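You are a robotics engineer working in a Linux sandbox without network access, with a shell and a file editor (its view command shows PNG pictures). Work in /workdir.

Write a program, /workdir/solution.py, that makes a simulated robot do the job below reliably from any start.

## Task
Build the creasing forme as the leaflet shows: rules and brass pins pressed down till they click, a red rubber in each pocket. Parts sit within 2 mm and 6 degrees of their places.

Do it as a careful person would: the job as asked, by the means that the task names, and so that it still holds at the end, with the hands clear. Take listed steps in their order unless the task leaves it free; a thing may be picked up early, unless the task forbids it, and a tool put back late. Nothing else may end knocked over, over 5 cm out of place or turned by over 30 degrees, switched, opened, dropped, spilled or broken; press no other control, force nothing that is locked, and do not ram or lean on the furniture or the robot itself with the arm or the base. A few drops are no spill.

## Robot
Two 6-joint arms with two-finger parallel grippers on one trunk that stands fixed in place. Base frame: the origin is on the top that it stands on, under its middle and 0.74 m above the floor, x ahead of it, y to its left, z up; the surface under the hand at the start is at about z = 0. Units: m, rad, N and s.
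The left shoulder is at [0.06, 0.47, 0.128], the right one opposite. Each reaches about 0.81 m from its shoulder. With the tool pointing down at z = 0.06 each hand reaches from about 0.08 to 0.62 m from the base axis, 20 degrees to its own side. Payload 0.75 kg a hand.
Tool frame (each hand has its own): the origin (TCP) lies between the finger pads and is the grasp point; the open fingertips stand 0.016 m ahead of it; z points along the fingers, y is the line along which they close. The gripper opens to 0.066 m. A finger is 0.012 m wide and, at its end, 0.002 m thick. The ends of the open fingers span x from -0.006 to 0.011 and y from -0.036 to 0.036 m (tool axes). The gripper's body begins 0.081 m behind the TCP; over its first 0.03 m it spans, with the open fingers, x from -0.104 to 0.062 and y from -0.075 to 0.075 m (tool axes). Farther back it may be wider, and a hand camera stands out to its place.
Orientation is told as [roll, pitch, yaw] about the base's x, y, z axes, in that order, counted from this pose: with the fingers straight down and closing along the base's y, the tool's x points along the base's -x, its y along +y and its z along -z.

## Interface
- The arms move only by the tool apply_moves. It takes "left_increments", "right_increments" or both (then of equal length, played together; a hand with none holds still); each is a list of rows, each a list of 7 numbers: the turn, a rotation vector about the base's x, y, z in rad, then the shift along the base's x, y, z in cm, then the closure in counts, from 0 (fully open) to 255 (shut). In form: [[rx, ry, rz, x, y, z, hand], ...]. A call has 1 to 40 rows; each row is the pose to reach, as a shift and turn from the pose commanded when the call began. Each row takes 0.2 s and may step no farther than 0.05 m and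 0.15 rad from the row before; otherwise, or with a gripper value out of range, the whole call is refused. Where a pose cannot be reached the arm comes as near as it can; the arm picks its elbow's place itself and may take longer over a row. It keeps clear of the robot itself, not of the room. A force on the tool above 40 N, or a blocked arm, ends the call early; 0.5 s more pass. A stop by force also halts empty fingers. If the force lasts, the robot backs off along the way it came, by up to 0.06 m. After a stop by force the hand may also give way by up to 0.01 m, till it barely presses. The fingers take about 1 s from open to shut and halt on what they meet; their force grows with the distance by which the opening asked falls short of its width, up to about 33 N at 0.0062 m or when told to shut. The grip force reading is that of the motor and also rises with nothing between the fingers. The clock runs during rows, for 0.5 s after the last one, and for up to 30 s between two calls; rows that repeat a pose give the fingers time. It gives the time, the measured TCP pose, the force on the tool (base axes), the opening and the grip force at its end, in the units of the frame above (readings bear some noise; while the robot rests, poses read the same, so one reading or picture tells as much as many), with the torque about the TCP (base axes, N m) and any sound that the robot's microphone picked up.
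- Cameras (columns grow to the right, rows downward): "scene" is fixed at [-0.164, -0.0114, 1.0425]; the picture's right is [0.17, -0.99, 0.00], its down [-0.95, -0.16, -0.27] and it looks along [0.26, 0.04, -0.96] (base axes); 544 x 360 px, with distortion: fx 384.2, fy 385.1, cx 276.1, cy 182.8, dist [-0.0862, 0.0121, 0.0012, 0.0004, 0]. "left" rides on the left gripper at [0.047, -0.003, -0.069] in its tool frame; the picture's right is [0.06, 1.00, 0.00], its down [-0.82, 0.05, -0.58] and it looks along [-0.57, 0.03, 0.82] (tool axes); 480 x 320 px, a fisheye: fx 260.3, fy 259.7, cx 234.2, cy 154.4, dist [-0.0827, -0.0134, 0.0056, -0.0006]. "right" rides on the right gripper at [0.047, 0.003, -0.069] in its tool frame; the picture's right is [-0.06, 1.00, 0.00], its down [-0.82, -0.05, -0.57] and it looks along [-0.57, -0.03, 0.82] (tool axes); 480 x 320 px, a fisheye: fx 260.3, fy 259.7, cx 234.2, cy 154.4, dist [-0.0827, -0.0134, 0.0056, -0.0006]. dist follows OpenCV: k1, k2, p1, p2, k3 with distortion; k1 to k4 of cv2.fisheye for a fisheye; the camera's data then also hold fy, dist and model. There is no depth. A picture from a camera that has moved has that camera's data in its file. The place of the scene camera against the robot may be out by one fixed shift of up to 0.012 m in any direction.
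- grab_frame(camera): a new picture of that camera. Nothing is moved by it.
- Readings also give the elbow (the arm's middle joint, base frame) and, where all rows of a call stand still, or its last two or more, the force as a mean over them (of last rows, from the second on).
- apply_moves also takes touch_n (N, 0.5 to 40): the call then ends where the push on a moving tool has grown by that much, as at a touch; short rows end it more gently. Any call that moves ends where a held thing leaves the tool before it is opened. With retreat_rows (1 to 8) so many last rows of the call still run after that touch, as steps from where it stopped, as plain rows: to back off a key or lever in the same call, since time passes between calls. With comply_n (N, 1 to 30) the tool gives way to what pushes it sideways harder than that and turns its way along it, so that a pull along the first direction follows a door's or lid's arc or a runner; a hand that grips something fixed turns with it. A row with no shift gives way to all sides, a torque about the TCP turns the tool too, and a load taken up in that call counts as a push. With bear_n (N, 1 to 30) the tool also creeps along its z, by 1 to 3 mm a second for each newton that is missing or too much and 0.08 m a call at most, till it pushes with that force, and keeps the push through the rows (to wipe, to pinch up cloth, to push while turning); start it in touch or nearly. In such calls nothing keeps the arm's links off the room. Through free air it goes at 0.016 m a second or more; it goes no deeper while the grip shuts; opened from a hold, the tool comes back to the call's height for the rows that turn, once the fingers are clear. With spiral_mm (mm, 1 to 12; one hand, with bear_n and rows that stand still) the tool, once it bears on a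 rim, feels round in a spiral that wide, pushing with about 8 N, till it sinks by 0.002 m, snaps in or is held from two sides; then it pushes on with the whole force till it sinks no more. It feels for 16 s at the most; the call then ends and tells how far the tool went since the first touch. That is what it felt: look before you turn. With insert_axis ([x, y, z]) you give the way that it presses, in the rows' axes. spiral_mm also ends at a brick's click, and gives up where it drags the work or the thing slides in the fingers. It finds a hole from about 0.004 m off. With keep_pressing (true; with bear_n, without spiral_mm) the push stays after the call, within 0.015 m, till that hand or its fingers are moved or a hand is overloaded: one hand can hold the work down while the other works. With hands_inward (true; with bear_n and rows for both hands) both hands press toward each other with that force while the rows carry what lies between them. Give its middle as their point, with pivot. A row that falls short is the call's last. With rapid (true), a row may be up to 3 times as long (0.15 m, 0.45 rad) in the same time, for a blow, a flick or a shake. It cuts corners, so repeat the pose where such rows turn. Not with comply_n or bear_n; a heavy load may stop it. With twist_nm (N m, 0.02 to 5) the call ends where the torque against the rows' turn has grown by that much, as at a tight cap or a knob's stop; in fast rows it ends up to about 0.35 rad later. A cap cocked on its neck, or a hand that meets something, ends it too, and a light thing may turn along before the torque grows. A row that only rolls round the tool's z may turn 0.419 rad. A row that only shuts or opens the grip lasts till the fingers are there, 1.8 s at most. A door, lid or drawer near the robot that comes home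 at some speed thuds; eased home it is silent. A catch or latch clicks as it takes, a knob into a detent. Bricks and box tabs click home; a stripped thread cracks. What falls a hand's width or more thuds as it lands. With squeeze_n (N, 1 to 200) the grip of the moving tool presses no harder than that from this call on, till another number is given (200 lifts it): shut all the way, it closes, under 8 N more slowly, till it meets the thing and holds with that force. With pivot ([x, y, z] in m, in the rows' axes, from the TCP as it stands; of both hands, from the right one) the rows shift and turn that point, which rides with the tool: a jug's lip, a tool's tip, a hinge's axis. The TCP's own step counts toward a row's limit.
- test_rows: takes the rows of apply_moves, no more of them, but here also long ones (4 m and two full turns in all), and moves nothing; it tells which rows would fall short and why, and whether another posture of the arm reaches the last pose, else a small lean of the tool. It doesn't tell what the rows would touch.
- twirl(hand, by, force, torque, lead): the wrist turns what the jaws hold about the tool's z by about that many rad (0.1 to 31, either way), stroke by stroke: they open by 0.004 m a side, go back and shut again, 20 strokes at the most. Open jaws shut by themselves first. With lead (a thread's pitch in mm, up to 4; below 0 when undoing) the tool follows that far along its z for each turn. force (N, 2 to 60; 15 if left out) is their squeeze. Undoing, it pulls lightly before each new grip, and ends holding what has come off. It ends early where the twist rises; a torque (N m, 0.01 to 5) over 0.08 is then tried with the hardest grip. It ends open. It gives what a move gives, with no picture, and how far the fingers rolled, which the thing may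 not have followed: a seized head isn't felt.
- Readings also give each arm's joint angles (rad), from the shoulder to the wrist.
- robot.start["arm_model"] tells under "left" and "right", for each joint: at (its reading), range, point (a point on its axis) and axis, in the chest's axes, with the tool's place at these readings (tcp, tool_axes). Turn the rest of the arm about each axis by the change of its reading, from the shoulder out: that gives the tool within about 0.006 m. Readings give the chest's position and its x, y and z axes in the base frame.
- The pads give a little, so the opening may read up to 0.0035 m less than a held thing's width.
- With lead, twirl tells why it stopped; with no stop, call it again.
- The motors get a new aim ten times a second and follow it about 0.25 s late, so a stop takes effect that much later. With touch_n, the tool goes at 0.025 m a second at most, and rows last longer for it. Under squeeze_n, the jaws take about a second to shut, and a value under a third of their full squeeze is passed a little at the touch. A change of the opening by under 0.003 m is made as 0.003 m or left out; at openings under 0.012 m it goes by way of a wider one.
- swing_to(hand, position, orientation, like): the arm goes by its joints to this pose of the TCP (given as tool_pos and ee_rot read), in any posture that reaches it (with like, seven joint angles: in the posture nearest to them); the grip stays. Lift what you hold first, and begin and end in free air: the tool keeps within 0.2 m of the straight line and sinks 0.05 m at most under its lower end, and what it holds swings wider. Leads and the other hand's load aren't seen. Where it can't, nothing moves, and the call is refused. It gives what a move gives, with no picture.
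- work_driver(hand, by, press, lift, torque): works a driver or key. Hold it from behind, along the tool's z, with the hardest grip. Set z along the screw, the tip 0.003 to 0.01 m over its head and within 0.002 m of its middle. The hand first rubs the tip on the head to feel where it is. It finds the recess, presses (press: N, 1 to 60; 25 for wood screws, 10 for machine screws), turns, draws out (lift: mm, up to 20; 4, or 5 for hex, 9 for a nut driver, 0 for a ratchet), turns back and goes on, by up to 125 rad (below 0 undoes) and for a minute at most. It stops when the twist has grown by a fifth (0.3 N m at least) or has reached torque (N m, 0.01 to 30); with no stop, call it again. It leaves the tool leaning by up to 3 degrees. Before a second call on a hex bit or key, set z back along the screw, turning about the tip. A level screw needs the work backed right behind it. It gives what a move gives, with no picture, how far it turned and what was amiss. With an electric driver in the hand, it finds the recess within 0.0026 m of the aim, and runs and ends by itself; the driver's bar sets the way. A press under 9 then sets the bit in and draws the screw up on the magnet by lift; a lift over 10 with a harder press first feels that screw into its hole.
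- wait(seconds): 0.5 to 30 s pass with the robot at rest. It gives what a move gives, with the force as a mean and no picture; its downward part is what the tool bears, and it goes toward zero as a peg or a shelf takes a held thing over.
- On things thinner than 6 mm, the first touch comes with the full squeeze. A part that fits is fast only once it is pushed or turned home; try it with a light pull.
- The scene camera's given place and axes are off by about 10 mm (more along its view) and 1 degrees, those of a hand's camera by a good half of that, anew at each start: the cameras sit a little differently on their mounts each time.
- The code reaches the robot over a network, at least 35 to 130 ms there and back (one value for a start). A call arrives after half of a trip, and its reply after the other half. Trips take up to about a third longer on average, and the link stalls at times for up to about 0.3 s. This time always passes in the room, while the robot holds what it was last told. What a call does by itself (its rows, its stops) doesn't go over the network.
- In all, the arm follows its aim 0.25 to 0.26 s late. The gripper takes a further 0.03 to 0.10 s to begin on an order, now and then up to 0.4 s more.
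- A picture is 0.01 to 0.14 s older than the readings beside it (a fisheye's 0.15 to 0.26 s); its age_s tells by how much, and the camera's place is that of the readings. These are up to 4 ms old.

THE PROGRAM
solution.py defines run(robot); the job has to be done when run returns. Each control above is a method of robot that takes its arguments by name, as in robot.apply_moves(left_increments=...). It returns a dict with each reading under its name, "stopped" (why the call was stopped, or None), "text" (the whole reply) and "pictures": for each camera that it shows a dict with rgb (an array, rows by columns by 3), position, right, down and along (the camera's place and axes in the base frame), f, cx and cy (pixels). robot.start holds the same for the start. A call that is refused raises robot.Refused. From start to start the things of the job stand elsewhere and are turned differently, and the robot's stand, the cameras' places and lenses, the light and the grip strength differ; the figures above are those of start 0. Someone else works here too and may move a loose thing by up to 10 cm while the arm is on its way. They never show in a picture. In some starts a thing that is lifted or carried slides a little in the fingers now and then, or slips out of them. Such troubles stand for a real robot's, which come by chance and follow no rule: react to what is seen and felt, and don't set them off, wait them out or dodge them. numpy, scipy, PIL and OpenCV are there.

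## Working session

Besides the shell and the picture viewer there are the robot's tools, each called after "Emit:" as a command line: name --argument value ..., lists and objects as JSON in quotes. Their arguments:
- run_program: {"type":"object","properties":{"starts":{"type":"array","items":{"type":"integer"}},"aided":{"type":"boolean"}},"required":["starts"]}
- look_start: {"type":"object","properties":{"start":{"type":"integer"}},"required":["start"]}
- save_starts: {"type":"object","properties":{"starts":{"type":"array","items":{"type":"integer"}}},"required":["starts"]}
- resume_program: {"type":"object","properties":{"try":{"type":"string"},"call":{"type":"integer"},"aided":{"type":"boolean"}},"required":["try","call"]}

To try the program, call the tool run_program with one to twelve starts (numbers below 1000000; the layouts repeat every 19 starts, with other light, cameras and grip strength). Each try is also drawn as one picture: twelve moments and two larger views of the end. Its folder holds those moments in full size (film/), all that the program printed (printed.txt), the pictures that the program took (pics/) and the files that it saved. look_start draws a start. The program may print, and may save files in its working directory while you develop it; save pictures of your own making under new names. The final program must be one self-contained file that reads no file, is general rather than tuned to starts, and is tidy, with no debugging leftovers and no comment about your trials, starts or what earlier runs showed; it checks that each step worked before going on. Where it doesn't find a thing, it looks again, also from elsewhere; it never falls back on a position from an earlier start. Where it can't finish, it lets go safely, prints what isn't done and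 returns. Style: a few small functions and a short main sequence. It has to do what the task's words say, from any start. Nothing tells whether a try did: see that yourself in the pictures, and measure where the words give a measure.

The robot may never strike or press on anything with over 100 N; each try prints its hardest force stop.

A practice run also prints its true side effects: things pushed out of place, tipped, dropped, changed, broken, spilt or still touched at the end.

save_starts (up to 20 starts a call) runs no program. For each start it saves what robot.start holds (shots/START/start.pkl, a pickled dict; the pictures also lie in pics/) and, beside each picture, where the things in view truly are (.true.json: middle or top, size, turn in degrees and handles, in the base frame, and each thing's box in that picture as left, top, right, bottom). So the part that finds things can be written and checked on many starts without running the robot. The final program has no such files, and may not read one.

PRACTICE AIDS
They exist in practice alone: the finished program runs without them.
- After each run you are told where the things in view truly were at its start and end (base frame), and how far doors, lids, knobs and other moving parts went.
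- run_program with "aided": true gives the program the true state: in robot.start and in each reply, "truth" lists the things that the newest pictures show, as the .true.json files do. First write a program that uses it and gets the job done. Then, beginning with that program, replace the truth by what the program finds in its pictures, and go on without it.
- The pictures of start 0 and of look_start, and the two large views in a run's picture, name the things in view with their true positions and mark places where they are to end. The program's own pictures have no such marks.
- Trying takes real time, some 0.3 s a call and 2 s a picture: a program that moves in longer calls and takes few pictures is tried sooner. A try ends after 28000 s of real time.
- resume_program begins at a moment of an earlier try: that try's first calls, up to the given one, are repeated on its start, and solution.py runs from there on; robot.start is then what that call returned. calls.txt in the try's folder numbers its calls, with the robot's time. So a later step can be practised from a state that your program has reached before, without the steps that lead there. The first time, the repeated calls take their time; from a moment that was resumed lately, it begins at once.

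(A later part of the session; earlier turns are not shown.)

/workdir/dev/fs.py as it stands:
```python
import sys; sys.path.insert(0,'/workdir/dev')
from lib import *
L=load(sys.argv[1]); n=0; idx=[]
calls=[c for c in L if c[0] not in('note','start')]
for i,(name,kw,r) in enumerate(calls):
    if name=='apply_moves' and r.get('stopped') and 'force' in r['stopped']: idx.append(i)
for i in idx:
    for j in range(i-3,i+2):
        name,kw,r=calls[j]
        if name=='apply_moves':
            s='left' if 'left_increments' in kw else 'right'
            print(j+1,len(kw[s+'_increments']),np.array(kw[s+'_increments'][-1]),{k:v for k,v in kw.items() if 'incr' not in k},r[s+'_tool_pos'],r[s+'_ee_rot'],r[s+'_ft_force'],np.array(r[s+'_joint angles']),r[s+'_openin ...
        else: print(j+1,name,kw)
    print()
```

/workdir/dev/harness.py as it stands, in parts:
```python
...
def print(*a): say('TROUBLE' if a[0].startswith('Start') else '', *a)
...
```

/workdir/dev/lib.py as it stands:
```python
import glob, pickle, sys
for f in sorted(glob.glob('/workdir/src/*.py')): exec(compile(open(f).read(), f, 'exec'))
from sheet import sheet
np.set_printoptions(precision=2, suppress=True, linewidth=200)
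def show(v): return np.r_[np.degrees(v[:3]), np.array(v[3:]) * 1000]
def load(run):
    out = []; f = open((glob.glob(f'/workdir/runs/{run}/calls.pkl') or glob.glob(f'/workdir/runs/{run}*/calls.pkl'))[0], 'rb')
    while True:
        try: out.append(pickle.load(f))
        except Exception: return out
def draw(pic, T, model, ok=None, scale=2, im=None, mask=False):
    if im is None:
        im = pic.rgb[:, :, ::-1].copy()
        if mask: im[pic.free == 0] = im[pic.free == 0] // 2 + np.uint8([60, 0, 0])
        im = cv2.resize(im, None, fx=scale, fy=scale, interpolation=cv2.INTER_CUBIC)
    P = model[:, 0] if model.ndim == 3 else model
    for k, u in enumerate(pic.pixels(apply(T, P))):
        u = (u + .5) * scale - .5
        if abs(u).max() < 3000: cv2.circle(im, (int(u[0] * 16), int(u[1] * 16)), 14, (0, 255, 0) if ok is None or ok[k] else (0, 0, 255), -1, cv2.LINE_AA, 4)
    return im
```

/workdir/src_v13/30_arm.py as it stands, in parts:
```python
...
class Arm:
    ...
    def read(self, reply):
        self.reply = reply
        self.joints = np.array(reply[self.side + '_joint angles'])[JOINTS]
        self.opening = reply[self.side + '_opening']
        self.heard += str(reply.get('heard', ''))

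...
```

View /tmp/v.png

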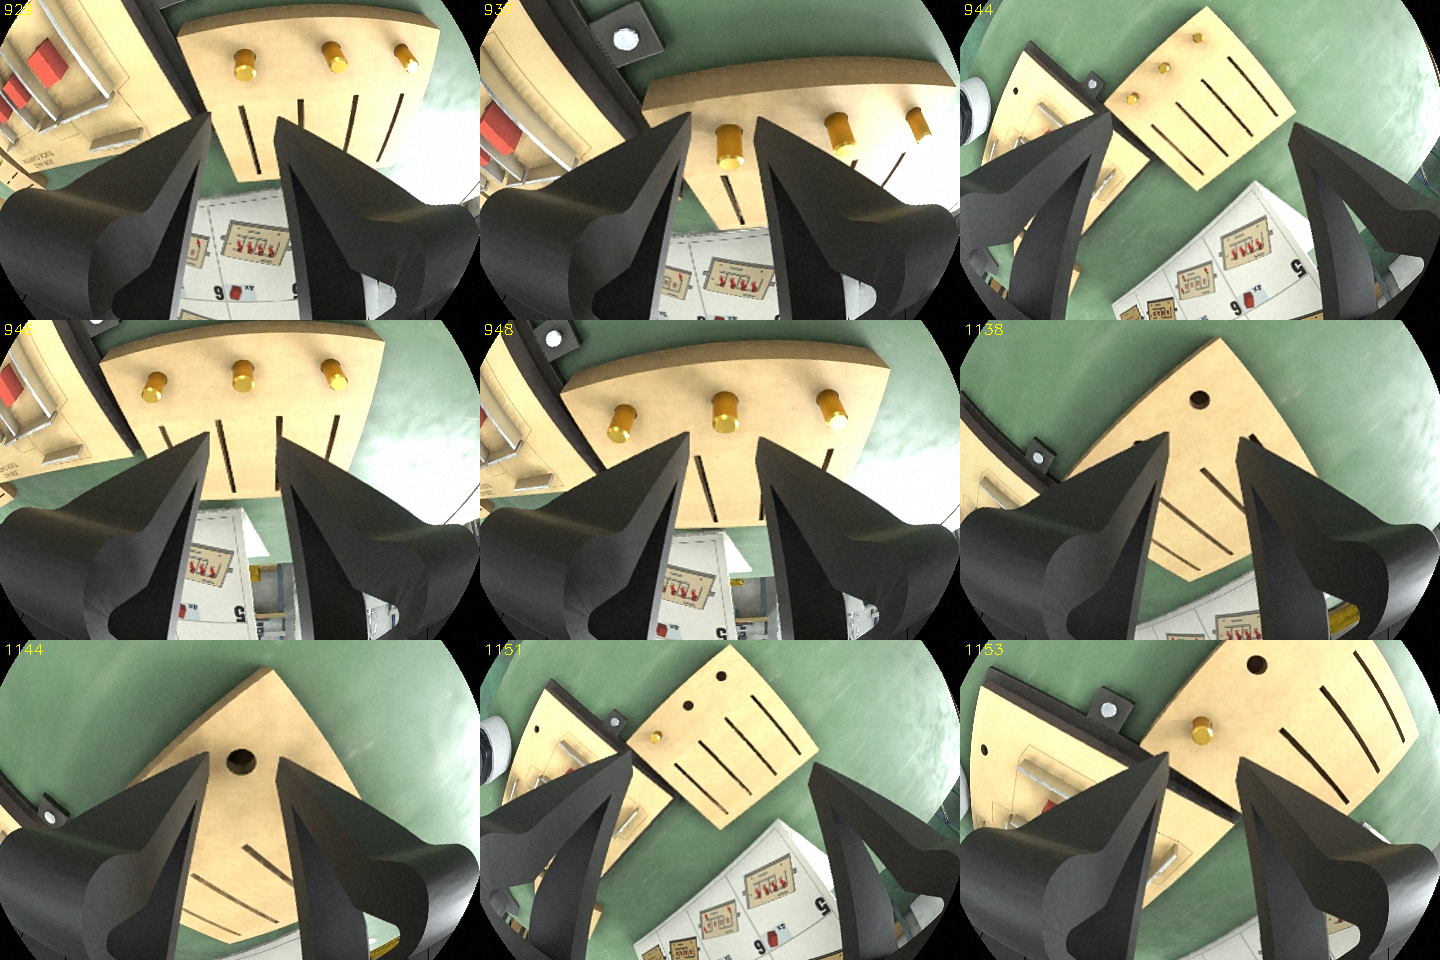

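```bash
cd /workdir && python3 dev/fs.py 054_start3801 | cut -c1-230; sed -n '225,256p' runs/054_start3801/out.txt | cut -c1-190; echo; python3 dev/fs.py 054_start3810 | cut -c1-230; sed -n '445,475p' runs/054_start3810/out.txt | cut -c1-190
```

```text
286 3 [  0.01   0.    -0.01  -0.05   0.17  -0.38 243.  ] {} [0.1817, 0.01, 0.0427] [0.037, 0.04, -1.571] [2.3, -9.1, 16.5] [ 1.33  0.53  0.    1.42 -0.05  1.22 -0.22] 0.0023 
287 3 [  0.01   0.     0.    -0.07   0.25  -0.53 243.  ] {} [0.1817, 0.0102, 0.0428] [0.038, 0.038, -1.571] [1.0, -4.6, 17.9] [ 1.33  0.53  0.    1.43 -0.05  1.21 -0.22] 0.0023 
288 3 [  0.02   0.     0.    -0.1    0.36  -0.73 243.  ] {} [0.1817, 0.0106, 0.0428] [0.035, 0.038, -1.57] [3.5, -15.0, 26.4] [ 1.33  0.53  0.    1.43 -0.04  1.21 -0.23] 0.0023 
289 3 [  0.03   0.     0.    -0.24   0.49  -1.   243.  ] {} [0.1814, 0.0105, 0.0426] [0.036, 0.037, -1.57] [2.5, -8.5, 1.8] [ 1.33  0.53  0.    1.43 -0.05  1.21 -0.22] 0.0023 stopped in row 3 (left hand): 
290 6 [ -0.02  -0.01   0.01   0.04  -0.02   5.64 243.  ] {} [0.1808, 0.0124, 0.0844] [0.033, 0.047, -1.571] [-1.5, 2.0, -7.8] [ 1.33  0.48  0.    1.36 -0.04  1.33 -0.23] 0.0023 

      push 8.7 high 0.8 sw 0 [-0.91 -0.34]  long c [0.175, 0.01, 0.018] y-90 t180 [0.006, 0.029] dz16.0
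      push 13.2 high 1.2 sw 0 [-0.9  -0.37]  long c [0.175, 0.01, 0.018] y-90 t180 [0.006, 0.029] dz16.4
      push 19.5 high 1.4 sw 0 [ 0.1  -0.27]  long c [0.175, 0.01, 0.018] y-90 t180 [0.006, 0.029] dz16.6
  pushed 19.5 left 0.8  long c [0.175, 0.01, 0.018] y-90 t180 [0.006, 0.029] dz16.6
  placed 0  long c [0.175, 0.01, 0.017] y-90 t180 [0.005, 0.028] dz62.4
checkpoint 268
      sight forme 322 0.98 [-0.54  0.27  0.55  0.66  2.04  1.7 ]
      sight forme 230 0.88 [ 0.02  0.11 -0.04 -0.2  -0.16 -0.32]
      sight forme 191 0.73 [-0.17 -0.04 -0.23 -0.48 -0.06 -0.1 ]
  home 0 left
      push 1.5 high 11.3 sw 0 [ 0.11 -0.6 ]  long c [0.175, 0.01, 0.017] y-90 t180 [0.005, 0.028] dz39.9
      sight forme 235 0.91 [0.17 0.04 0.22 0.12 0.25 0.46]
      push 1.5 high 9.8 sw 0 [-0.21 -0.36]  long c [0.175, 0.01, 0.017] y-90 t180 [0.005, 0.028] dz37.9
      sight forme 226 0.91 [ 0.04 -0.02 -0.02  0.06 -0.04 -0.08]
      push 1.5 high 7.9 sw 0 [-0.58 -0.23]  long c [0.175, 0.01, 0.017] y-90 t180 [0.005, 0.028] dz36.1
      sight forme 224 0.92 [-0.02  0.04  0.04 -0.05  0.08  0.04]
      push 1.5 high 5.8 sw 0 [-0.09 -0.38]  long c [0.175, 0.01, 0.017] y-90 t180 [0.005, 0.028] dz34.0
      push 1.5 high 4.8 sw 0 [ 0.62 -0.07]  long c [0.175, 0.01, 0.017] y-90 t180 [0.005, 0.028] dz33.0
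      push 5.5 high 1.6 sw 0 [-0.28  0.14]  long c [0.175, 0.01, 0.017] y-90 t180 [0.005, 0.028] dz29.8
      push 5.5 high 0.6 sw 0 [-0.89  0.28]  long c [0.175, 0.01, 0.017] y-90 t180 [0.005, 0.028] dz28.8
      push 8.7 high 0.1 sw 0 [-0.48  0.18]  long c [0.175, 0.01, 0.017] y-90 t180 [0.005, 0.028] dz28.2
      push 13.2 high 1.0 sw 0 [-0.64  0.22]  long c [0.175, 0.01, 0.017] y-90 t180 [0.005, 0.028] dz29.2
      push 19.5 high 0.9 sw 0 [-0.37  0.16]  long c [0.175, 0.01, 0.017] y-90 t180 [0.005, 0.028] dz29.1
      push 28.2 high 0.6 sw 0 [-0.01  0.3 ]  long c [0.175, 0.01, 0.017] y-90 t179 [0.005, 0.028] dz28.8
    * 374.6 stopped in row 3 (left hand): the force on the tool passed its limit at 40 N (the readings are from after the stop); the commanded pose is now the measured one
  failed stopped in row 3 (left hand): the force on the tool passed its limit at 40 N (the readings are from after the stop); the commanded pose is now the measured one
      sight forme 274 0.96 [-0.04  0.08 -0.01  0.29  0.87 -0.82]
      sight forme 220 0.92 [-0.06 -0.02  0.06  0.15 -0.36  0.6 ]
      sight forme 206 0.89 [-0.04 -0.03 -0.1  -0.28 -0.54  0.24]
  home 0.35 left
      push 1.5 high 12.3 sw 0 [-0.99 -0.36]  -
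      sight forme 214 0.93 [ 0.06  0.02 -0.   -0.23  0.05 -0.22]

579 grab_frame {'camera': 'right'}
580 7 [ -0.02  -0.15   0.03  -1.52   0.28   0.13 255.  ] {} [0.127, -0.0069, 0.0399] [-0.014, 0.501, 1.6] [0.4, 7.9, 3.6] [ 1.46  0.87  0.    0.9  -0.08  1.87 -0.15] 0.0016 
581 grab_frame {'camera': 'right'}
582 5 [  0.04   0.     0.    -0.18   0.86   0.27 255.  ] {} [0.1271, -0.0059, 0.0395] [-0.014, 0.499, 1.597] [0.7, 2.8, -0.9] [ 1.46  0.88  0.    0.89 -0.08  1.87 -0.14] 0.0016 stopped in row 5 (right hand):
583 6 [  0.02  -0.     0.     0.03   0.07   4.08 255.  ] {} [0.1267, -0.0064, 0.0648] [-0.012, 0.508, 1.592] [-0.2, -4.3, -8.0] [ 1.46  0.86  0.    0.84 -0.08  1.94 -0.14] 0.0016 

    stage [ 1.03  1.77 -1.1 ] low 1.9 medium [0.13, -0.023, 0.031] y90 t6 [0.017, 0.046] dz17.9
  failed the corner does not sink into the seat
      sight forme 194 0.84 [-0.01 -0.05  0.01 -0.13  0.52  0.95]
      sight forme 162 0.83 [-0.16  0.   -0.02  0.32  0.5  -0.53]
      sight forme 157 0.83 [-0.01 -0.    0.06  0.03 -0.06  0.17]
      sight forme 154 0.81 [-0.02  0.08 -0.02 -0.43 -0.19 -0.  ]
      sight forme 155 0.83 [ 0.1  -0.13  0.04 -0.53 -0.03  0.37]
  tamp [-0.33 -0.3  -0.23  0.68 -0.43 -0.3 ] medium [0.121, -0.019, 0.029] y90 t0 [0.017, 0.04] dz15.4
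      sight forme 171 0.80 [0.25 0.13 0.07 0.53 0.15 0.  ]
  hold 0.196 -0.2 0.0 medium [0.121, -0.02, 0.052] y89 t0 [0.04, 0.064] dz15.9
  off [ 0.   -0.24  0.   -0.31  0.   -2.63]
      sight forme 174 0.88 [-0.21 -0.02 -0.06  0.22 -0.26  0.18]
      sight forme 171 0.89 [ 0.02 -0.01 -0.1   0.45  0.25 -0.28]
      sight forme 164 0.85 [-0.06  0.01  0.02 -0.55 -0.4  -0.24]
      sight forme 166 0.86 [-0.09  0.04  0.    0.03  0.29  0.1 ]
  enter 2 4 [ 1 -1] q2 0.89 miss
      sight forme 172 0.88 [ 0.13  0.08  0.11 -0.41 -0.13  0.44]
    stage [-2.02 -2.4  -0.08] low 0.0 medium [0.128, -0.02, 0.032] y90 t13 [0.017, 0.047] dz14.7
      sight forme 156 0.83 [ 0.09 -0.1  -0.1   0.24 -0.06  0.03]
    stage [-2.29  0.48 -1.22] low 0.0 medium [0.131, -0.02, 0.031] y90 t12 [0.016, 0.045] dz14.5
      sight forme 164 0.86 [-0.12 -0.03  0.   -0.19  0.06 -1.02]
    stage [-1.96 -0.27 -3.85] low 0.0 medium [0.128, -0.02, 0.029] y90 t7 [0.014, 0.044] dz15.5
    * 677.0 stopped in row 5 (right hand): the force on the tool passed its limit at 40 N (the readings are from after the stop); the commanded pose is now the measured one
  failed stopped in row 5 (right hand): the force on the tool passed its limit at 40 N (the readings are from after the stop); the commanded pose is now the measured one
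      sight forme 191 0.84 [ 0.04 -0.01  0.08  0.13 -0.2   0.19]
      sight forme 170 0.84 [ 0.05  0.03 -0.04  0.07  0.27  0.58]
      sight forme 162 0.83 [-0.2  -0.02 -0.05 -0.02 -0.17 -0.73]
      sight forme 159 0.83 [-0.01  0.01  0.02 -0.07  0.53 -0.08]
      sight forme 153 0.85 [-0.04  0.06  0.03 -0.12 -0.37 -0.13]
  tamp [ 0.09 -0.14  0.2   2.08 -0.29 -0.41] medium [0.12, -0.018, 0.029] y90 t0 [0.017, 0.04] dz16.0
      sight forme 175 0.81 [ 0.22 -0.01 -0.02 -0.26 -0.28  0.39]
```

```bash
cd /workdir && for f in runs/04[0-9]_*/out.txt runs/05[0-9]_*/out.txt; do awk -v f=$f '/^(long|medium|short) rule \[|^rubber \[|^brass pin \[/{k=$1; n++} /^ *\* .*left the tool/{print f, k, n, $2}' $f; done | sed 's,runs/,,;s,/out.txt,,' | column -c 200 | head -50; echo; grep -l "left the tool" runs/052*/printed.txt; for f in runs/052*/printed.txt; do echo $f $(wc -l < $f) $(grep -c afresh $f); done
```

```text
runs/052_start2280/printed.txt 2 1
runs/052_start2281/printed.txt 1 0
runs/052_start2282/printed.txt 1 0
runs/052_start2283/printed.txt 2 1
runs/052_start2284/printed.txt 1 0
runs/052_start2285/printed.txt 17 16
runs/052_start2286/printed.txt 2 1
runs/052_start2287/printed.txt 1 0
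runs/052_start2289/printed.txt 1 0
runs/052_start2291/printed.txt 1 0
runs/052_start2292/printed.txt 1 0
runs/052_start2298/printed.txt 1 0bash: column: command not found
```

```bash
cd /workdir && for f in runs/03[0-9]_*/out.txt runs/04[0-9]_*/out.txt runs/05[0-9]_*/out.txt; do awk -v f=$f '/^(long|medium|short) rule \[|^rubber \[|^brass pin \[/{k=$1; n++} /^ *\* .*left the tool/{printf "%s %s #%d t=%s | ", f, k, n, $2}' $f; done | sed 's,runs/,,g;s,/out.txt,,g' | fold -w 200 | head -40; echo; cat runs/052_start228[036]/printed.txt; echo; ls -d runs/04[3-9]_* runs/05* | wc -l
```

```text
030_start13 medium #8 t=751.9 | 030_start5 brass #20 t=1713.4 | 030_start5 brass #22 t=1849.2 | 031_start3 medium #6 t=432.2 | 033_start217 brass #25 t=1380.8 | 033_start386 long #4 t=222.3 | 033_star
t389 long #2 t=122.2 | 034_start409 long #4 t=301.7 | 037_start587 medium #6 t=471.3 | 037_start775 long #1 t=123.5 | 037_start776 medium #6 t=564.6 | 042_start761 long #2 t=276.4 | 043_start764 mediu
m #5 t=507.3 | 044_start959 medium #7 t=457.2 | 044_start965 brass #23 t=1188.6 | 044_start967 long #2 t=148.8 | 046_start955 brass #12 t=848.5 | 046_start955 brass #16 t=1094.4 | 046_start963 brass #
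19 t=1306.9 | 049_start1162 brass #6 t=382.3 | 049_start1162 brass #11 t=619.7 | 049_start1183 brass #2 t=210.9 | 049_start1183 brass #4 t=280.8 | 049_start1183 brass #11 t=1035.5 | 049_start1203 bras
s #14 t=961.1 | 050_start1162 brass #2 t=149.1 | 054_start3801 long #2 t=173.4 | 054_start3801 long #2 t=247.5 | 
Starting afresh: the arm fell short.
The forme is built.
Starting afresh: the rubber was not seen.
The forme is built.
Starting afresh: the rubber was not seen.
The forme is built.

101
```

```bash
cd /workdir && cat dev/drop.py; echo ------; cat dev/drop2.py; echo -----; cat dev/harness.py; grep -l "def run" runs/0[34]*/solution.py | xargs grep -l "DROP\|drop" | sed 's,/solution.py,,;s,runs/,,' | tr '\n' ' '
```

```text
_make_ready = make_ready
DROP = dict(todo=[], rng=None)
def make_ready(arm, forme, beside, grip, anew):
    if DROP['todo'] and arm.load is DROP['todo'][0]:
        kind = DROP['todo'].pop(0); rng = DROP['rng']
        a = arm.tool; b = forme.pose[arm] @ tool_for(arm, beside @ at(z=40 * MM))
        T = moved(a, gap(a, b) * rng.uniform(*SHARE) * [0, 0, 0, 1, 1, 1]); T = moved(T, [0, 0, rng.uniform(-.4, .4), 0, 0, 0])
        arm.travel(T); arm.open_to(7 * MM); arm.play([]); arm.robot.wait(seconds=1); arm.open_to(0); arm.play([])
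        p, near = truth_lost(arm, kind); say('DROPPED', kind.name, p, [t for t in near if t[2] > 3])
        raise Trouble('dropped on purpose')
    return _make_ready(arm, forme, beside, grip, anew)

def run(robot):
    robot = spy(robot)
    arms = [Arm(robot, side) for side in ('left', 'right')]
    arms[0].other, arms[1].other = arms[::-1]
    forme, racks = make_boards()
    DROP.update(todo=list(RULES), rng=np.random.default_rng(int(abs(robot.start['left_tool_pos'][0]) * 1e5)))
    find_forme(arms, forme)
    for kind in RULES:
        for step in range(6):
            checkpoint(arms, [forme] + racks)
            try:
                next_step(arms, forme, racks, kind)
            except Trouble as trouble:
                print(f'Starting afresh: {trouble}.')
                forme.mishap = next((levelled(arm.tool) for arm in arms if arm.load), forme.mishap)
                clear_away(arms)
            if any(s.fast for s in forme.seats_for(kind)): break
        count = sum(seat.full for board in [forme] + racks for seat in board.seats_for(kind))
        say('RESULT', kind.name, step, count, [(s.full, s.fast) for s in forme.seats_for(kind) if s.full])
    clear_away(arms)
    say('END', final_truth(arms))
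SHARE = (0.25, 0.95)
------

def run(robot):
    robot = spy(robot)
    arms, forme, racks = restore(robot)[:3]
    forme.mishap = at(0.18, -0.05, 0.018)
    try:
        if not retrieve(arms, forme, LONG): say('NOT FOUND')
        for s in forme.seats_for(LONG):
            if s.full and not s.fast: make_fast(arms, forme, s)
    except Trouble as t: say('TROUBLE', t)
    clear_away(arms)
    say('END', [(s.full, s.fast) for s in forme.seats_for(LONG) if s.full], final_truth(arms))
-----


import pickle as _pk, time as _tm
_print = print
_OUT = open('out.txt', 'w')
def say(*a):
    with np.printoptions(precision=2, suppress=True, linewidth=220): _print(*a, file=_OUT, flush=True)
def show(v): return np.r_[np.degrees(v[:3]), np.array(v[3:]) * 1000]
class Spy:
    def __init__(s, robot):
        s._r = robot; s.start = robot.start; s.Refused = robot.Refused; s.f = open('calls.pkl', 'wb'); s.n = 0
        _pk.dump(('start', {}, robot.start), s.f)
    def __getattr__(s, name):
        def call(**kw):
            r = getattr(s._r, name)(**kw); s.n += 1; _pk.dump((name, kw, r), s.f); s.f.flush(); return r
        return call
def note(**kw):
    kw = {k: (dict(v._asdict()) if hasattr(v, '_asdict') else v) for k, v in kw.items()}
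    _pk.dump(('note', kw, None), SPY[0].f); SPY[0].f.flush()
SPY = []
def spy(robot):
    SPY.append(Spy(robot)); return SPY[0]

def checkpoint(arms, boards, **more):
    st = dict(n=SPY[0].n + BASE[0], arms=[{k: v for k, v in a.__dict__.items() if k not in ('robot', 'reply', 'other', 'load')} | dict(load=a.load and a.load.name) for a in arms],
              boards=[dict(pose={a.side: T for a, T in b.pose.items()}, anchor={a.side: T for a, T in b.anchor.items()}, full=[s.full for s in b.seats], fast=[s.fast for s in b.seats]) for b in boards], more=more)
    note(what='checkpoint', state=st); say('checkpoint', st['n'])
BASE = [0]
def restore(robot):
    import base64
    st = _pk.loads(base64.b64decode(STATE)); BASE[0] = st['n']
    arms = []
    for d in st['arms']:
        a = Arm.__new__(Arm); a.failed_at = []; a.turned = d['want']; a.__dict__.update(d); a.robot = robot; a.reply = {}; arms.append(a)
        a.load = {k.name: k for k in RULES + [PIN, RUBBER]}.get(d['load'])
    arms[0].other, arms[1].other = arms[1], arms[0]
    forme, racks = make_boards()
    for b, d in zip([forme] + racks, st['boards']):
        b.pose = {a: d['pose'][a.side] for a in arms if a.side in d['pose']}
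        b.anchor = {a: d.get('anchor', d['pose'])[a.side] for a in arms if b.fixed}
        for s, f, g in zip(b.seats, d['full'], d.get('fast', d['full'])): s.full = f; s.fast = g and b.fixed
    return arms, forme, racks, st['more']
def truth_near(arm, p=None):
    T = [t for t in arm.reply.get('truth', []) if 'holder' not in t['name']]
    if not T: return ''
    p = arm.tool[:3, 3] - [0, 0, .02] if p is None else p
    t = min(T, key=lambda t: np.linalg.norm(t['centre'] - p))
    if np.linalg.norm(t['centre'] - p) > .03: return '-'
    return '%s %s y%d t%d %s dz%.1f' % (t['name'][:6], t['centre'], t['yaw'], t['tilt'], t['foot_top_z'], 1000 * (arm.tool[2, 3] - t['centre'][2]))
def brief(arm):
    t = ' | '.join(l for l in arm.reply['text'].split('\n') if not l.startswith(('left_', 'right_', 'chest', 'left joints', 'right joints', 'truth', 'clock', 'stops so far', 'head pan')))
    if t: say('    *', arm.reply['clock'], t)
def truth_all(arm, kind):
    return [(t['centre'], t['yaw'], t['tilt'], t['foot_top_z']) for t in arm.reply.get('truth', []) if kind.name.split()[0] in t['name'] and 'holder' not in t['name']]
def final_truth(arms):
    T = arms[0].robot.grab_frame(camera='scene').get('truth', [])
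    return ' '.join('%s:%d/%d' % (t['name'][:2], t['foot_top_z'][1] * 1000, t['tilt']) for t in T if 'holder' not in t['name'])
def truth_lost(arm, kind):
    arm.robot.wait(seconds=0.5)
    T = arm.robot.grab_frame(camera=arm.side).get('truth', [])
    return arm.tool[:3, 3], [(t['centre'], t['yaw'], t['tilt'], t['foot_top_z']) for t in T if kind.name.split()[0] in t['name'] and 'holder' not in t['name']]

def print(*a): say('TROUBLE' if a[0].startswith('Start') else '', *a)
def _init(self, m): Exception.__init__(self, m); say('  failed', m)
Trouble.__init__ = _init
_run = run
def run(robot):
    robot = spy(robot)
    if 'STATE' not in globals(): return _run(robot)
    arms, forme, racks = restore(robot)[:3]
    for kind in RULES + [RUBBER, PIN]:
        if not all(s.fast for s in forme.seats_for(kind)) and not fit_all(arms, forme, racks, kind): break
    clear_away(arms)
    say('END', [s.kind.name for s in forme.seats if not s.fast], final_truth(arms))
038_start765 038_start772 038_start775 039_start775 042_start760 042_start761 042_start762 042_start764 042_start765 042_start772 043_start761 043_start762 043_start764 043_start765 043_start772 043_start775 
```

```bash
cd /workdir && for d in runs/043_* runs/044_start959 runs/044_start967; do echo "== $d"; grep -e ^DROPPED -e ^RESULT -e ^TROUBLE -e ^END $d/out.txt | grep -v "on purpose" | cut -c1-150 | head -14; done
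```

```text
== runs/043_start761
DROPPED long rule [0.2  0.13 0.09] [([0.174, 0.167, 0.012], 90.0, 98, [0.0, 0.025])]
RESULT long rule 1 4 [(True, True)]
DROPPED medium rule [ 0.13 -0.17  0.09] [([0.149, -0.167, 0.001], -58.0, 90, [0.0, 0.003])]
RESULT medium rule 2 4 [(True, True)]
DROPPED short rule [ 0.23 -0.1   0.09] [([0.247, -0.109, 0.018], -90.0, 90, [0.017, 0.02])]
RESULT short rule 2 4 [(True, True)]
END ej:18/0 ej:18/0 ej:18/0 ej:18/0 lo:33/0 lo:28/0 me:28/0 me:33/0 me:33/0 me:33/0 sh:33/0 sh:28/0 li:53/0 li:53/0
== runs/043_start762
DROPPED long rule [0.18 0.11 0.09] [([0.178, 0.096, 0.018], 12.0, 90, [0.017, 0.02])]
TROUBLE Starting afresh: the long rule was not gripped.
RESULT long rule 4 4 [(True, True)]
DROPPED medium rule [ 0.11 -0.14  0.09] [([0.139, -0.148, 0.011], -123.0, 100, [0.0, 0.021]), ([0.183, -0.253, 0.022], -78.0, 4, [0.01, 0.033]), ([0.2
TROUBLE Starting afresh: the medium rule was not gripped.
TROUBLE Starting afresh: the medium rule was not gripped.
RESULT medium rule 4 4 [(True, True)]
DROPPED short rule [ 0.14 -0.21  0.09] [([0.113, -0.193, 0.001], 158.0, 90, [0.0, 0.003])]
RESULT short rule 2 4 [(True, True)]
END ej:18/0 ej:18/0 ej:18/0 ej:18/0 lo:28/0 lo:33/0 lo:33/0 lo:33/0 me:28/0 me:33/0 me:33/0 me:33/0 sh:28/0 sh:33/0 sh:33/0 sh:33/0
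== runs/043_start764
DROPPED long rule [ 0.19 -0.    0.09] [([0.186, -0.009, 0.018], -88.0, 90, [0.017, 0.02])]
TROUBLE Starting afresh: the long rule was not gripped.
RESULT long rule 3 4 [(True, True)]
DROPPED medium rule [ 0.18 -0.16  0.09] [([0.206, -0.167, 0.011], -117.0, 91, [0.0, 0.023])]
TROUBLE Starting afresh: stopped in row 2 (right hand): the held thing left the tool; the commanded pose is now the measured one.
TROUBLE Starting afresh: the medium rule was not gripped.
RESULT medium rule 3 4 [(True, True)]
DROPPED short rule [ 0.12 -0.19  0.09] []
RESULT short rule 1 3 [(True, True)]
END ej:18/0 ej:18/0 ej:18/0 ej:18/0 lo:28/0 lo:33/0 lo:33/0 lo:33/0 me:33/4 me:33/4 me:33/4 me:28/0 sh:23/0 sh:33/0 sh:28/0 sh:33/0
== runs/043_start765
DROPPED long rule [ 0.38 -0.18  0.09] []
RESULT long rule 2 3 [(True, True)]
RESULT medium rule 1 4 [(True, True)]
DROPPED short rule [0.35 0.21 0.09] [([0.354, 0.212, 0.019], 76.0, 38, [0.0, 0.039])]
RESULT short rule 3 3 [(True, True)]
END ej:18/0 ej:18/0 ej:18/0 ej:18/0 lo:23/0 lo:28/0 lo:33/0 lo:33/0 me:33/0 me:33/0 me:28/0 me:33/0 sh:33/0 sh:33/0 sh:28/0 sh:39/38
== runs/043_start772
DROPPED long rule [ 0.2  -0.22  0.09] [([0.191, -0.232, 0.005], 97.0, 72, [0.0, 0.01]), ([0.192, -0.266, 0.022], 98.0, 5, [0.01, 0.033])]
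TROUBLE Starting afresh: the long rule was not gripped.
TROUBLE Starting afresh: the long rule was not gripped.
TROUBLE Starting afresh: the long rule was not gripped.
TROUBLE Starting afresh: the long rule was not gripped.
RESULT long rule 5 3 [(True, True)]
DROPPED medium rule [0.2  0.03 0.09] []
RESULT medium rule 2 3 [(True, True)]
DROPPED short rule [0.19 0.09 0.09] [([0.173, 0.092, 0.009], 90.0, 94, [0.005, 0.014])]
TROUBLE Starting afresh: the short rule was not gripped.
TROUBLE Starting afresh: the short rule was not gripped.
TROUBLE Starting afresh: the short rule was not gripped.
TROUBLE Starting afresh: the short rule was not gripped.
RESULT short rule 5 3 [(True, False)]
== runs/043_start775
DROPPED long rule [ 0.18 -0.04  0.09] []
TROUBLE Starting afresh: the long rule was not gripped.
RESULT long rule 3 4 [(True, True)]
DROPPED medium rule [ 0.17 -0.15  0.09] [([0.176, -0.232, 0.001], 101.0, 90, [0.0, 0.003])]
TROUBLE Starting afresh: the medium rule was not gripped.
TROUBLE Starting afresh: the medium rule was not gripped.
TROUBLE Starting afresh: the medium rule was not gripped.
TROUBLE Starting afresh: the medium rule was not gripped.
RESULT medium rule 5 3 [(True, True)]
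DROPPED short rule [ 0.22 -0.06  0.09] [([0.215, -0.067, 0.018], -66.0, 90, [0.017, 0.02])]
TROUBLE Starting afresh: the short rule was not gripped.
RESULT short rule 3 4 [(True, True)]
END ej:18/0 ej:18/0 ej:18/0 ej:18/0 lo:33/0 lo:33/0 lo:33/0 lo:28/0 me:3/90 me:28/0 me:33/0 me:33/0 sh:28/0 sh:33/0 sh:33/0 sh:33/0
== runs/044_start959
TROUBLE Starting afresh: the medium rule is no longer held.
TROUBLE Starting afresh: the medium rule was not gripped.
TROUBLE Starting afresh: no medium rule can be brought to its place.
TROUBLE Starting afresh: no medium rule can be brought to its place.
TROUBLE Starting afresh: no medium rule can be brought to its place.
TROUBLE Starting afresh: no medium rule can be brought to its place.
TROUBLE Starting afresh: no medium rule can be brought to its place.
TROUBLE Starting afresh: no medium rule can be brought to its place.
TROUBLE Starting afresh: no medium rule can be brought to its place.
TROUBLE Starting afresh: no medium rule can be brought to its place.
TROUBLE Starting afresh: no medium rule can be brought to its place.
TROUBLE Starting afresh: no medium rule can be brought to its place.
TROUBLE Starting afresh: no medium rule can be brought to its place.
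TROUBLE Starting afresh: no medium rule can be brought to its place.
== runs/044_start967
TROUBLE Starting afresh: stopped in row 7 (left hand): the held thing left the tool; the commanded pose is now the measured one.
END [] ej:30/0 ej:30/0 ej:30/0 ej:30/0 lo:28/0 lo:28/0 lo:28/0 lo:28/0 me:28/0 me:28/0 me:28/0 me:28/0 sh:28/0 sh:28/0 sh:28/0 sh:28/0
```

```bash
cd /workdir && sed -n '78,215p' runs/054_start3801/out.txt | grep -v "sight forme" | cut -c1-200 | grep -v "^      pull\|stage" | head -80
```

```text
    * 173.4 stopped in row 6 (left hand): the held thing left the tool; the commanded pose is now the measured one
  failed stopped in row 6 (left hand): the held thing left the tool; the commanded pose is now the measured one
LOST? 0.0  (array([0.21, 0.13, 0.09]), [([0.202, 0.383, 0.022], -54.0, 0, [0.01, 0.033]), ([0.175, -0.05, 0.017], -90.0, 0, [0.005, 0.028]), ([0.24, 0.22, 0.001], -31.0, 90, [0.0, 0.003]), ([0.266, 0.
TROUBLE Starting afresh: stopped in row 6 (left hand): the held thing left the tool; the commanded pose is now the measured one.
checkpoint 103
fallen long rule 172 0.99 [ -0.18   1.57  48.15 239.29 211.63  10.55]
      sight fallen long rule 171 0.98 [-1.36  1.37 -0.33  0.51  0.75  4.21]
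      sight fallen long rule 163 0.94 [-0.15  0.35 -0.02  0.76 -0.31 -0.52]
      push 1.5 high 43.6 sw 0 [-0.19 -1.1 ]  -
      push 1.5 high 41.2 sw 0 [-0.11  1.01]  -
      push 1.5 high 39.2 sw 0 [-0.42  0.89]  -
      push 1.5 high 36.4 sw 0 [-0.31  0.07]  -
      push 1.5 high 33.2 sw 0 [-0.05  0.33]  -
      push 1.5 high 30.4 sw 0 [-0.47  0.56]  long c [0.24, 0.22, 0.001] y-31 t90 [0.0, 0.003] dz38.0
      push 1.5 high 27.8 sw 0 [-0.3  -0.24]  long c [0.24, 0.22, 0.001] y-31 t90 [0.0, 0.003] dz35.6
      push 1.5 high 26.5 sw 0 [-0.59 -0.32]  long c [0.24, 0.22, 0.001] y-31 t90 [0.0, 0.003] dz34.2
      push 3.1 high 26.6 sw 0 [-0.53  0.14]  long c [0.24, 0.22, 0.001] y-31 t90 [0.0, 0.003] dz34.5
      push 5.3 high 26.7 sw 0 [-0.69 -0.21]  long c [0.24, 0.22, 0.001] y-31 t90 [0.0, 0.003] dz34.5
      push 8.5 high 26.7 sw 0 [-0.59  0.01]  long c [0.24, 0.22, 0.001] y-31 t90 [0.0, 0.003] dz34.5
  pushed 8.5 left 26.5  long c [0.24, 0.22, 0.001] y-31 t90 [0.0, 0.003] dz34.5
  closed long rule [ 0.  0. -0. -0. -0.  0.] opening 0.0
  failed the long rule was not gripped
TROUBLE Starting afresh: the long rule was not gripped.
checkpoint 136
fallen long rule 171 0.98 [  0.45   0.34  48.42 241.63 212.75   7.12]
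      sight fallen long rule 152 0.87 [ 0.03 -0.04 -0.5  -0.25 -2.11 -1.71]
      sight fallen long rule 171 0.98 [ 1.26 -1.18 -0.31 -1.35 -2.13  1.97]
      push 1.5 high 44.2 sw 0 [ 0.2  -0.32]  -
      push 1.5 high 40.9 sw 0 [0.29 0.91]  -
      push 1.5 high 37.4 sw 0 [0.51 0.55]  -
      push 1.5 high 33.6 sw 0 [0.38 0.45]  -
      push 1.5 high 30.0 sw 0 [0.59 0.03]  -
      push 1.5 high 27.5 sw 0 [ 0.81 -0.03]  -
      push 1.5 high 24.7 sw 0 [0.58 0.42]  -
      push 1.5 high 21.4 sw 0 [0.56 0.49]  -
      push 1.5 high 17.1 sw 0 [0.27 1.16]  -
      push 1.5 high 15.1 sw 0 [ 1.83 -0.7 ]  -
      push 1.5 high 11.4 sw 0 [1.07 1.21]  -
      push 1.5 high 10.0 sw 0 [0.81 1.56]  -
      push 3.1 high 10.1 sw 0 [0.82 1.3 ]  -
      push 5.3 high 10.0 sw 0 [0.79 1.05]  -
      push 8.5 high 10.0 sw 0 [0.82 0.99]  -
  pushed 8.5 left 10.0  -
  closed long rule [-0.  0. -0. -0. -0.  0.] opening 0.0222
    * 247.5 stopped in row 7 (left hand): the held thing left the tool; the commanded pose is now the measured one
  failed stopped in row 7 (left hand): the held thing left the tool; the commanded pose is now the measured one
TROUBLE Starting afresh: stopped in row 7 (left hand): the held thing left the tool; the commanded pose is now the measured one.
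checkpoint 180
fallen long rule 172 0.99 [  1.33   0.03  44.37 234.6  205.39   7.19]
      sight fallen long rule 152 0.87 [ 0.11 -0.09 -0.4  -0.39 -2.76 -1.12]
      sight fallen long rule 162 0.93 [ 1.37 -1.51 -0.19 -1.41 -2.02  1.68]
      push 1.5 high 44.4 sw 0 [ 0.46 -0.11]  -
      push 1.5 high 41.5 sw 0 [-0.28  0.7 ]  -
      push 1.5 high 37.7 sw 0 [-0.52  0.95]  -
      push 1.5 high 34.2 sw 0 [-0.44  0.79]  -
      push 1.5 high 30.5 sw 0 [-0.6   1.65]  -
      push 1.5 high 26.6 sw 0 [-0.4   1.32]  -
      push 1.5 high 23.8 sw 0 [-0.06 -0.35]  -
      push 1.5 high 20.0 sw 0 [-0.32  0.68]  long c [0.233, 0.213, 0.001] y-63 t90 [0.0, 0.003] dz27.5
      push 1.5 high 17.1 sw 0 [-0.26  0.52]  long c [0.233, 0.213, 0.001] y-63 t90 [0.0, 0.003] dz25.1
      push 1.5 high 14.3 sw 0 [-0.23  0.29]  long c [0.233, 0.213, 0.001] y-63 t90 [0.0, 0.003] dz22.4
      push 1.5 high 11.6 sw 0 [-0.11  0.05]  long c [0.233, 0.213, 0.001] y-63 t90 [0.0, 0.003] dz19.2
      push 1.5 high 8.9 sw 0 [-0.54  0.75]  long c [0.233, 0.213, 0.001] y-63 t90 [0.0, 0.003] dz16.8
      push 3.1 high 8.8 sw 0 [-0.47  0.52]  long c [0.233, 0.213, 0.001] y-63 t90 [0.0, 0.003] dz16.8
      push 5.3 high 8.5 sw 0 [-0.69  0.11]  long c [0.233, 0.213, 0.001] y-63 t90 [0.0, 0.003] dz16.8
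      push 8.5 high 8.2 sw 0 [-0.21  0.52]  long c [0.233, 0.213, 0.001] y-63 t90 [0.0, 0.003] dz16.4
  pushed 8.5 left 8.2  long c [0.233, 0.213, 0.001] y-63 t90 [0.0, 0.003] dz16.4
  closed long rule [-0. -0.  0. -0.  0.  0.] opening 0.0222
  up 0.0222 long c [0.232, 0.215, 0.101] y140 t90 [0.099, 0.102] dz15.4
  offered [ 1.11  0.07  2.03  0.76  0.47 -2.65] 0.0222 long c [0.181, 0.02, 0.12] y-90 t134 [0.111, 0.13] dz13.4
  taking [1.24 0.13 1.95 0.63 0.39 0.65] long c [0.181, 0.018, 0.121] y-90 t134 [0.112, 0.131] dz13.3
  closed long rule [ 0.11  0.03 -0.2   0.5   0.4  -0.02] opening 0.0016
  handed 0.0016 long c [0.181, 0.019, 0.122] y-92 t135 [0.112, 0.131] dz12.4
long rule [('right', 2.3, 0, array([0., 0.]))] True 305.0
  tamp [-0.13 -0.23 -0.03  0.04 -0.74 -1.86] long c [0.176, 0.001, 0.029] y-90 t180 [0.017, 0.04] dz17.0
  hold 0.082 1.2 0.0 long c [0.175, 0.003, 0.052] y-90 t180 [0.04, 0.064] dz17.3
  off [ 0.   -0.26  0.   -0.74  0.   -2.87]
  enter 0 4 [-1 -1] q2 1.60 miss
```

```bash
cd /workdir && cat > dev/lost.py <<'E'
import glob,re,sys
import numpy as np
from numpy import array
for f in sorted(glob.glob('/workdir/runs/0[2-5]*/out.txt')):
    L=open(f).read().split('\n')
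    for i,l in enumerate(L):
        if l.startswith('LOST?') and 'array' in l:
            try: p,T=eval(l[l.index('(array'):])
            except Exception as e: continue
            kind=next((x for x in L[i::-1] if re.match(r'(long|medium|short) rule \[|rubber \[|brass pin \[',x)),'')[:10]
            odd=[t for t in T if t[2]>10]
            if 'purpose' in L[i-1] or 'pinab' in f: continue
            print(f.split('/')[3],kind,l.split()[1],p,[(t[0],t[2],round(float(np.linalg.norm((np.array(t[0])-p)[:2])),3)) for t in odd],L[i-1][9:60])
E
python3 dev/lost.py | grep -v "^04[69]\|^050\|^053" | cut -c1-200
```

```text
030_start13 medium rul 0.0016 [ 0.09 -0.13  0.05] [] 0.15 -0.35 -0.32  0.43  1.34 -1.05] medium [0.083, 
030_start13 medium rul 0.0 [0.13 0.17 0.1 ] [([0.098, -0.129, 0.018], 90, 0.301)] stopped in row 6 (left hand): the held thing left t
030_start13 medium rul 0.0016 [ 0.09 -0.13  0.05] [([0.11, -0.119, 0.018], 90, 0.023)] 0.01 -0.09  0.02  0.87 -0.27 -0.  ] medium [0.082, 
030_start13 medium rul 0.0016 [ 0.09 -0.13  0.05] [([0.055, -0.13, 0.005], 111, 0.035), ([0.113, -0.119, 0.018], 90, 0.025)] 0.15 -0.38  0.11 -0.63 -0.35 -0.74] medium [0.082, 
030_start14 medium rul 0.0015 [ 0.12 -0.12  0.04] []  0.38   0.7    0.04  -1.51   0.17 -11.1 ] medium [0
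030_start14 brass pin  0.0 [0.25 0.04 0.05] [([0.247, 0.031, 0.022], 90, 0.009)] the brass pin was not gripped
030_start16 short rule 0.0016 [0.13 0.03 0.04] [] 0.17 -0.52 -0.42  0.24 -0.25 -3.21] short  [0.12, 0
030_start16 short rule 0.0 [0.13 0.03 0.05] [([0.114, 0.028, 0.018], 90, 0.016), ([0.122, 0.003, 0.026], 56, 0.028)] the short rule was not gripped
030_start3 brass pin  0.0 [0.14 0.16 0.05] [] the brass pin was not gripped
030_start5 brass pin  0.0 [0.5  0.09 0.07] [] stopped in row 6 (left hand): the held thing left t
030_start5 brass pin  0.0 [0.38 0.13 0.06] [] stopped in row 6 (right hand): the held thing left 
031_start14 medium rul 0.0015 [ 0.08 -0.14  0.05] [([0.081, -0.13, 0.033], 13, 0.01)]  at [-70.  47.]
031_start16 brass pin  0.0 [ 0.22 -0.11  0.05] [([0.209, -0.107, 0.022], 90, 0.011)] the brass pin was not gripped
031_start16 brass pin  0.0 [ 0.22 -0.11  0.05] [([0.196, -0.119, 0.022], 90, 0.026)] the brass pin was not gripped
031_start2 brass pin  0.0 [ 0.1  -0.09  0.05] [] the brass pin was not gripped
031_start3 medium rul 0.0 [ 0.08 -0.03  0.08] [] stopped in row 3 (left hand): the held thing left t
032_start217 brass pin  0.0 [ 0.1  -0.09  0.05] [] the brass pin was not gripped
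033_start217 brass pin  0.0 [ 0.1  -0.09  0.05] [] the brass pin was not gripped
033_start217 brass pin  0.0 [ 0.1  -0.09  0.05] [([0.106, -0.082, 0.022], 90, 0.01)] the brass pin was not gripped
033_start217 brass pin  0.0 [0.09 0.09 0.09] [] stopped in row 6 (right hand): the held thing left 
033_start217 brass pin  0.0 [ 0.1  -0.09  0.05] [([0.038, -0.042, 0.005], 90, 0.078)] the brass pin was not gripped
033_start386 long rule  0.0 [0.25 0.28 0.1 ] [] stopped in row 1 (left hand): the held thing left t
033_start389 long rule  0.0 [0.27 0.29 0.1 ] [] stopped in row 6 (left hand): the held thing left t
034_start409 long rule  0.0 [0.26 0.27 0.1 ] [] stopped in row 6 (left hand): the held thing left t
034_start415 rubber [(' 0.0148 [ 0.06 -0.12  0.08] [([0.058, -0.125, 0.067], 12, 0.005)] the arm fell short
037_start587 medium rul 0.0 [ 0.08 -0.02  0.09] [] stopped in row 3 (right hand): the held thing left 
037_start775 long rule  0.0 [0.22 0.03 0.09] [([0.243, 0.054, 0.018], 90, 0.033)] stopped in row 17 (left hand): the held thing left 
037_start776 medium rul 0.0 [ 0.09 -0.03  0.09] [] stopped in row 3 (right hand): the held thing left 
044_start953 brass pin  0.0 [ 0.24 -0.04  0.05] [] the brass pin was not gripped
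044_start959 medium rul 0.0 [ 0.09 -0.02  0.08] [] the medium rule is no longer held
044_start965 brass pin  0.0 [ 0.2  -0.11  0.08] [] the brass pin is no longer held
044_start967 long rule  0.0 [0.17 0.03 0.09] [([0.145, 0.096, 0.018], 90, 0.071)] stopped in row 7 (left hand): the held thing left t
047_start975 brass pin  0.0086 [0.1  0.09 0.04] [] stopped in row 6 (left hand): the force on the tool
048_start1156 brass pin  0.0 [ 0.1  -0.09  0.05] [] the brass pin was not gripped
048_start1164 brass pin  0.0 [ 0.49 -0.06  0.05] [] the brass pin was not gripped
054_start3801 long rule  0.0 [0.21 0.13 0.09] [([0.24, 0.22, 0.001], 90, 0.095)] stopped in row 6 (left hand): the held thing left t
```

```bash
cd /workdir && awk '/^medium rule \[/{c++} c>=1' runs/054_start3806/out.txt | sed -n '1,260p' | grep -v "sight \|pull " | cut -c1-130 | grep -n -B75 "GAVE UP" | grep -v "hold\|tamp\| off " | head -70
```

```text
15-      push 5.5 high 3.5 sw 0 [-0.96  0.12]  medium [0.09, -0.02, 0.02] y-90 t0 [0.008, 0.032] dz17.8
16-      push 5.5 high 2.7 sw 0 [-0.89  0.09]  medium [0.09, -0.02, 0.019] y-90 t0 [0.007, 0.031] dz18.0
17-      push 5.5 high 1.8 sw 0 [-0.42  0.1 ]  medium [0.09, -0.02, 0.019] y-90 t0 [0.007, 0.031] dz17.1
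18-      push 8.7 high 2.2 sw 0 [-0.19  0.12]  medium [0.09, -0.02, 0.019] y-90 t0 [0.007, 0.031] dz17.4
19-      push 13.2 high 2.3 sw 0 [-0.57 -0.15]  medium [0.09, -0.02, 0.019] y-90 t0 [0.007, 0.031] dz17.6
20-      push 19.5 high 2.3 sw 0 [-0.59  0.08]  medium [0.09, -0.02, 0.019] y-90 t0 [0.007, 0.031] dz17.6
21-  pushed 19.5 left 1.8  medium [0.09, -0.02, 0.019] y-90 t0 [0.007, 0.031] dz17.6
22-  placed 0  medium [0.09, -0.02, 0.018] y-90 t0 [0.006, 0.03] dz64.2
23-checkpoint 359
24-  home 0 right
25-      push 1.5 high 14.2 sw 0 [-3.23 -0.03]  medium [0.09, -0.02, 0.018] y-90 t0 [0.006, 0.03] dz43.1
26-      push 1.5 high 7.8 sw 0 [-1.47  1.49]  medium [0.09, -0.02, 0.018] y-90 t0 [0.006, 0.03] dz37.5
27-      push 1.5 high 4.0 sw 0 [-0.34  0.65]  medium [0.09, -0.02, 0.018] y-90 t0 [0.006, 0.03] dz33.7
28-      push 5.5 high 1.3 sw 0 [0.65 0.14]  medium [0.09, -0.02, 0.018] y-90 t0 [0.006, 0.03] dz31.1
29-    * 422.4 heard: snap
30-      push 5.5 high -0.5 sw 0 [0.53 1.  ] snap medium [0.09, -0.02, 0.017] y-90 t0 [0.005, 0.028] dz30.2
31-  pushed 5.5 left -0.5 snap medium [0.09, -0.02, 0.017] y-90 t0 [0.005, 0.028] dz30.2
32-checkpoint 371
33-medium rule [('right', 2.2, 10, array([-70.,  85.]))] True 425.0
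34-  closed medium rule [ 0.26 -0.11 -0.01  0.38 -0.04 -0.31] opening 0.0016
38-  enter 0 2 [-1  1] q2 1.25 miss
39-    stage [-2.41 -1.72  0.72] low 0.0 medium [0.26, 0.08, 0.034] y-90 t14 [0.018, 0.049] dz22.3
40-    stage [-2.49 -1.38 -0.5 ] low 1.1 medium [0.259, 0.08, 0.033] y-90 t14 [0.017, 0.049] dz22.5
41-    stage [-4.28  5.82 -0.48] low 1.1 medium [0.252, 0.081, 0.033] y-90 t14 [0.017, 0.049] dz22.6
42-  failed the corner slid over the seat
46-  enter 1 2 [-1  1] q2 1.25 miss
47-    stage [-4.08 -2.3   2.57] low 0.0 medium [0.261, 0.081, 0.032] y-90 t13 [0.017, 0.048] dz26.4
48-    stage [-4.12 -2.25  2.38] low 2.5 medium [0.261, 0.081, 0.032] y-90 t13 [0.017, 0.048] dz26.7
49-    stage [-6.24  6.4   1.45] low 2.5 medium [0.252, 0.083, 0.032] y-91 t13 [0.017, 0.046] dz26.6
50-  failed the corner slid over the seat
55-  closed medium rule [ 0.15 -0.34 -0.08 -0.38  0.38 -0.26] opening 0.0016
57-  enter 2 2 [-1 -1] q2 1.02 miss
58-    stage [-3.43 -1.21 -0.5 ] low 0.0 medium [0.261, 0.081, 0.032] y-90 t13 [0.017, 0.048] dz22.3
59-    stage [-0.4   8.94 -0.42] low 0.0 medium [0.271, 0.078, 0.033] y-91 t12 [0.017, 0.048] dz20.9
60-  failed the corner slid over the seat
65-  closed medium rule [-0.15  0.3   0.13 -0.07 -0.28  0.22] opening 0.0016
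67-  enter 3 2 [-1  1] q2 1.26 miss
68-    stage [-2.61 -1.56 -0.46] low 0.0 medium [0.259, 0.08, 0.033] y-90 t14 [0.017, 0.048] dz19.6
69-    stage [-2.27  0.83 -0.87] low 0.0 medium [0.257, 0.08, 0.032] y-89 t15 [0.016, 0.048] dz20.0
70-    stage [-3.5   4.4  -0.56] low 0.0 medium [0.255, 0.081, 0.033] y-90 t9 [0.017, 0.048] dz21.1
71-  failed the corner slid over the seat
75-  enter 4 2 [-1  1] q2 1.26 miss
76-    stage [-2.73 -0.91 -0.8 ] low 0.0 medium [0.259, 0.08, 0.032] y-90 t14 [0.016, 0.048] dz21.2
77-    stage [-6.16  8.3  -0.29] low 0.0 medium [0.25, 0.083, 0.033] y-90 t14 [0.017, 0.049] dz20.0
78-  failed the corner slid over the seat
82-  enter 5 2 [-1  1] q2 1.26 miss
83-    stage [-2.95 -2.22  1.66] low 0.0 medium [0.26, 0.08, 0.034] y-91 t13 [0.019, 0.05] dz21.3
84-    stage [-2.78 -1.8   0.66] low 2.1 medium [0.26, 0.08, 0.033] y-90 t14 [0.018, 0.049] dz20.6
85-    stage [-3.72  0.83 -0.53] low 2.5 medium [0.257, 0.081, 0.032] y-90 t14 [0.017, 0.048] dz20.0
86-    stage [-3.57  1.06 -0.3 ] low 2.5 medium [0.257, 0.081, 0.033] y-90 t14 [0.017, 0.048] dz19.0
87-    stage [-4.58  2.22 -0.56] low 2.5 medium [0.258, 0.082, 0.033] y-90 t9 [0.017, 0.048] dz20.7
88-    stage [-5.34  1.21 -1.  ] low 2.5 medium [0.259, 0.083, 0.031] y-91 t6 [0.017, 0.046] dz21.6
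89-  failed the corner does not sink into the seat
90:  GAVE UP at [-70.  85.]
```

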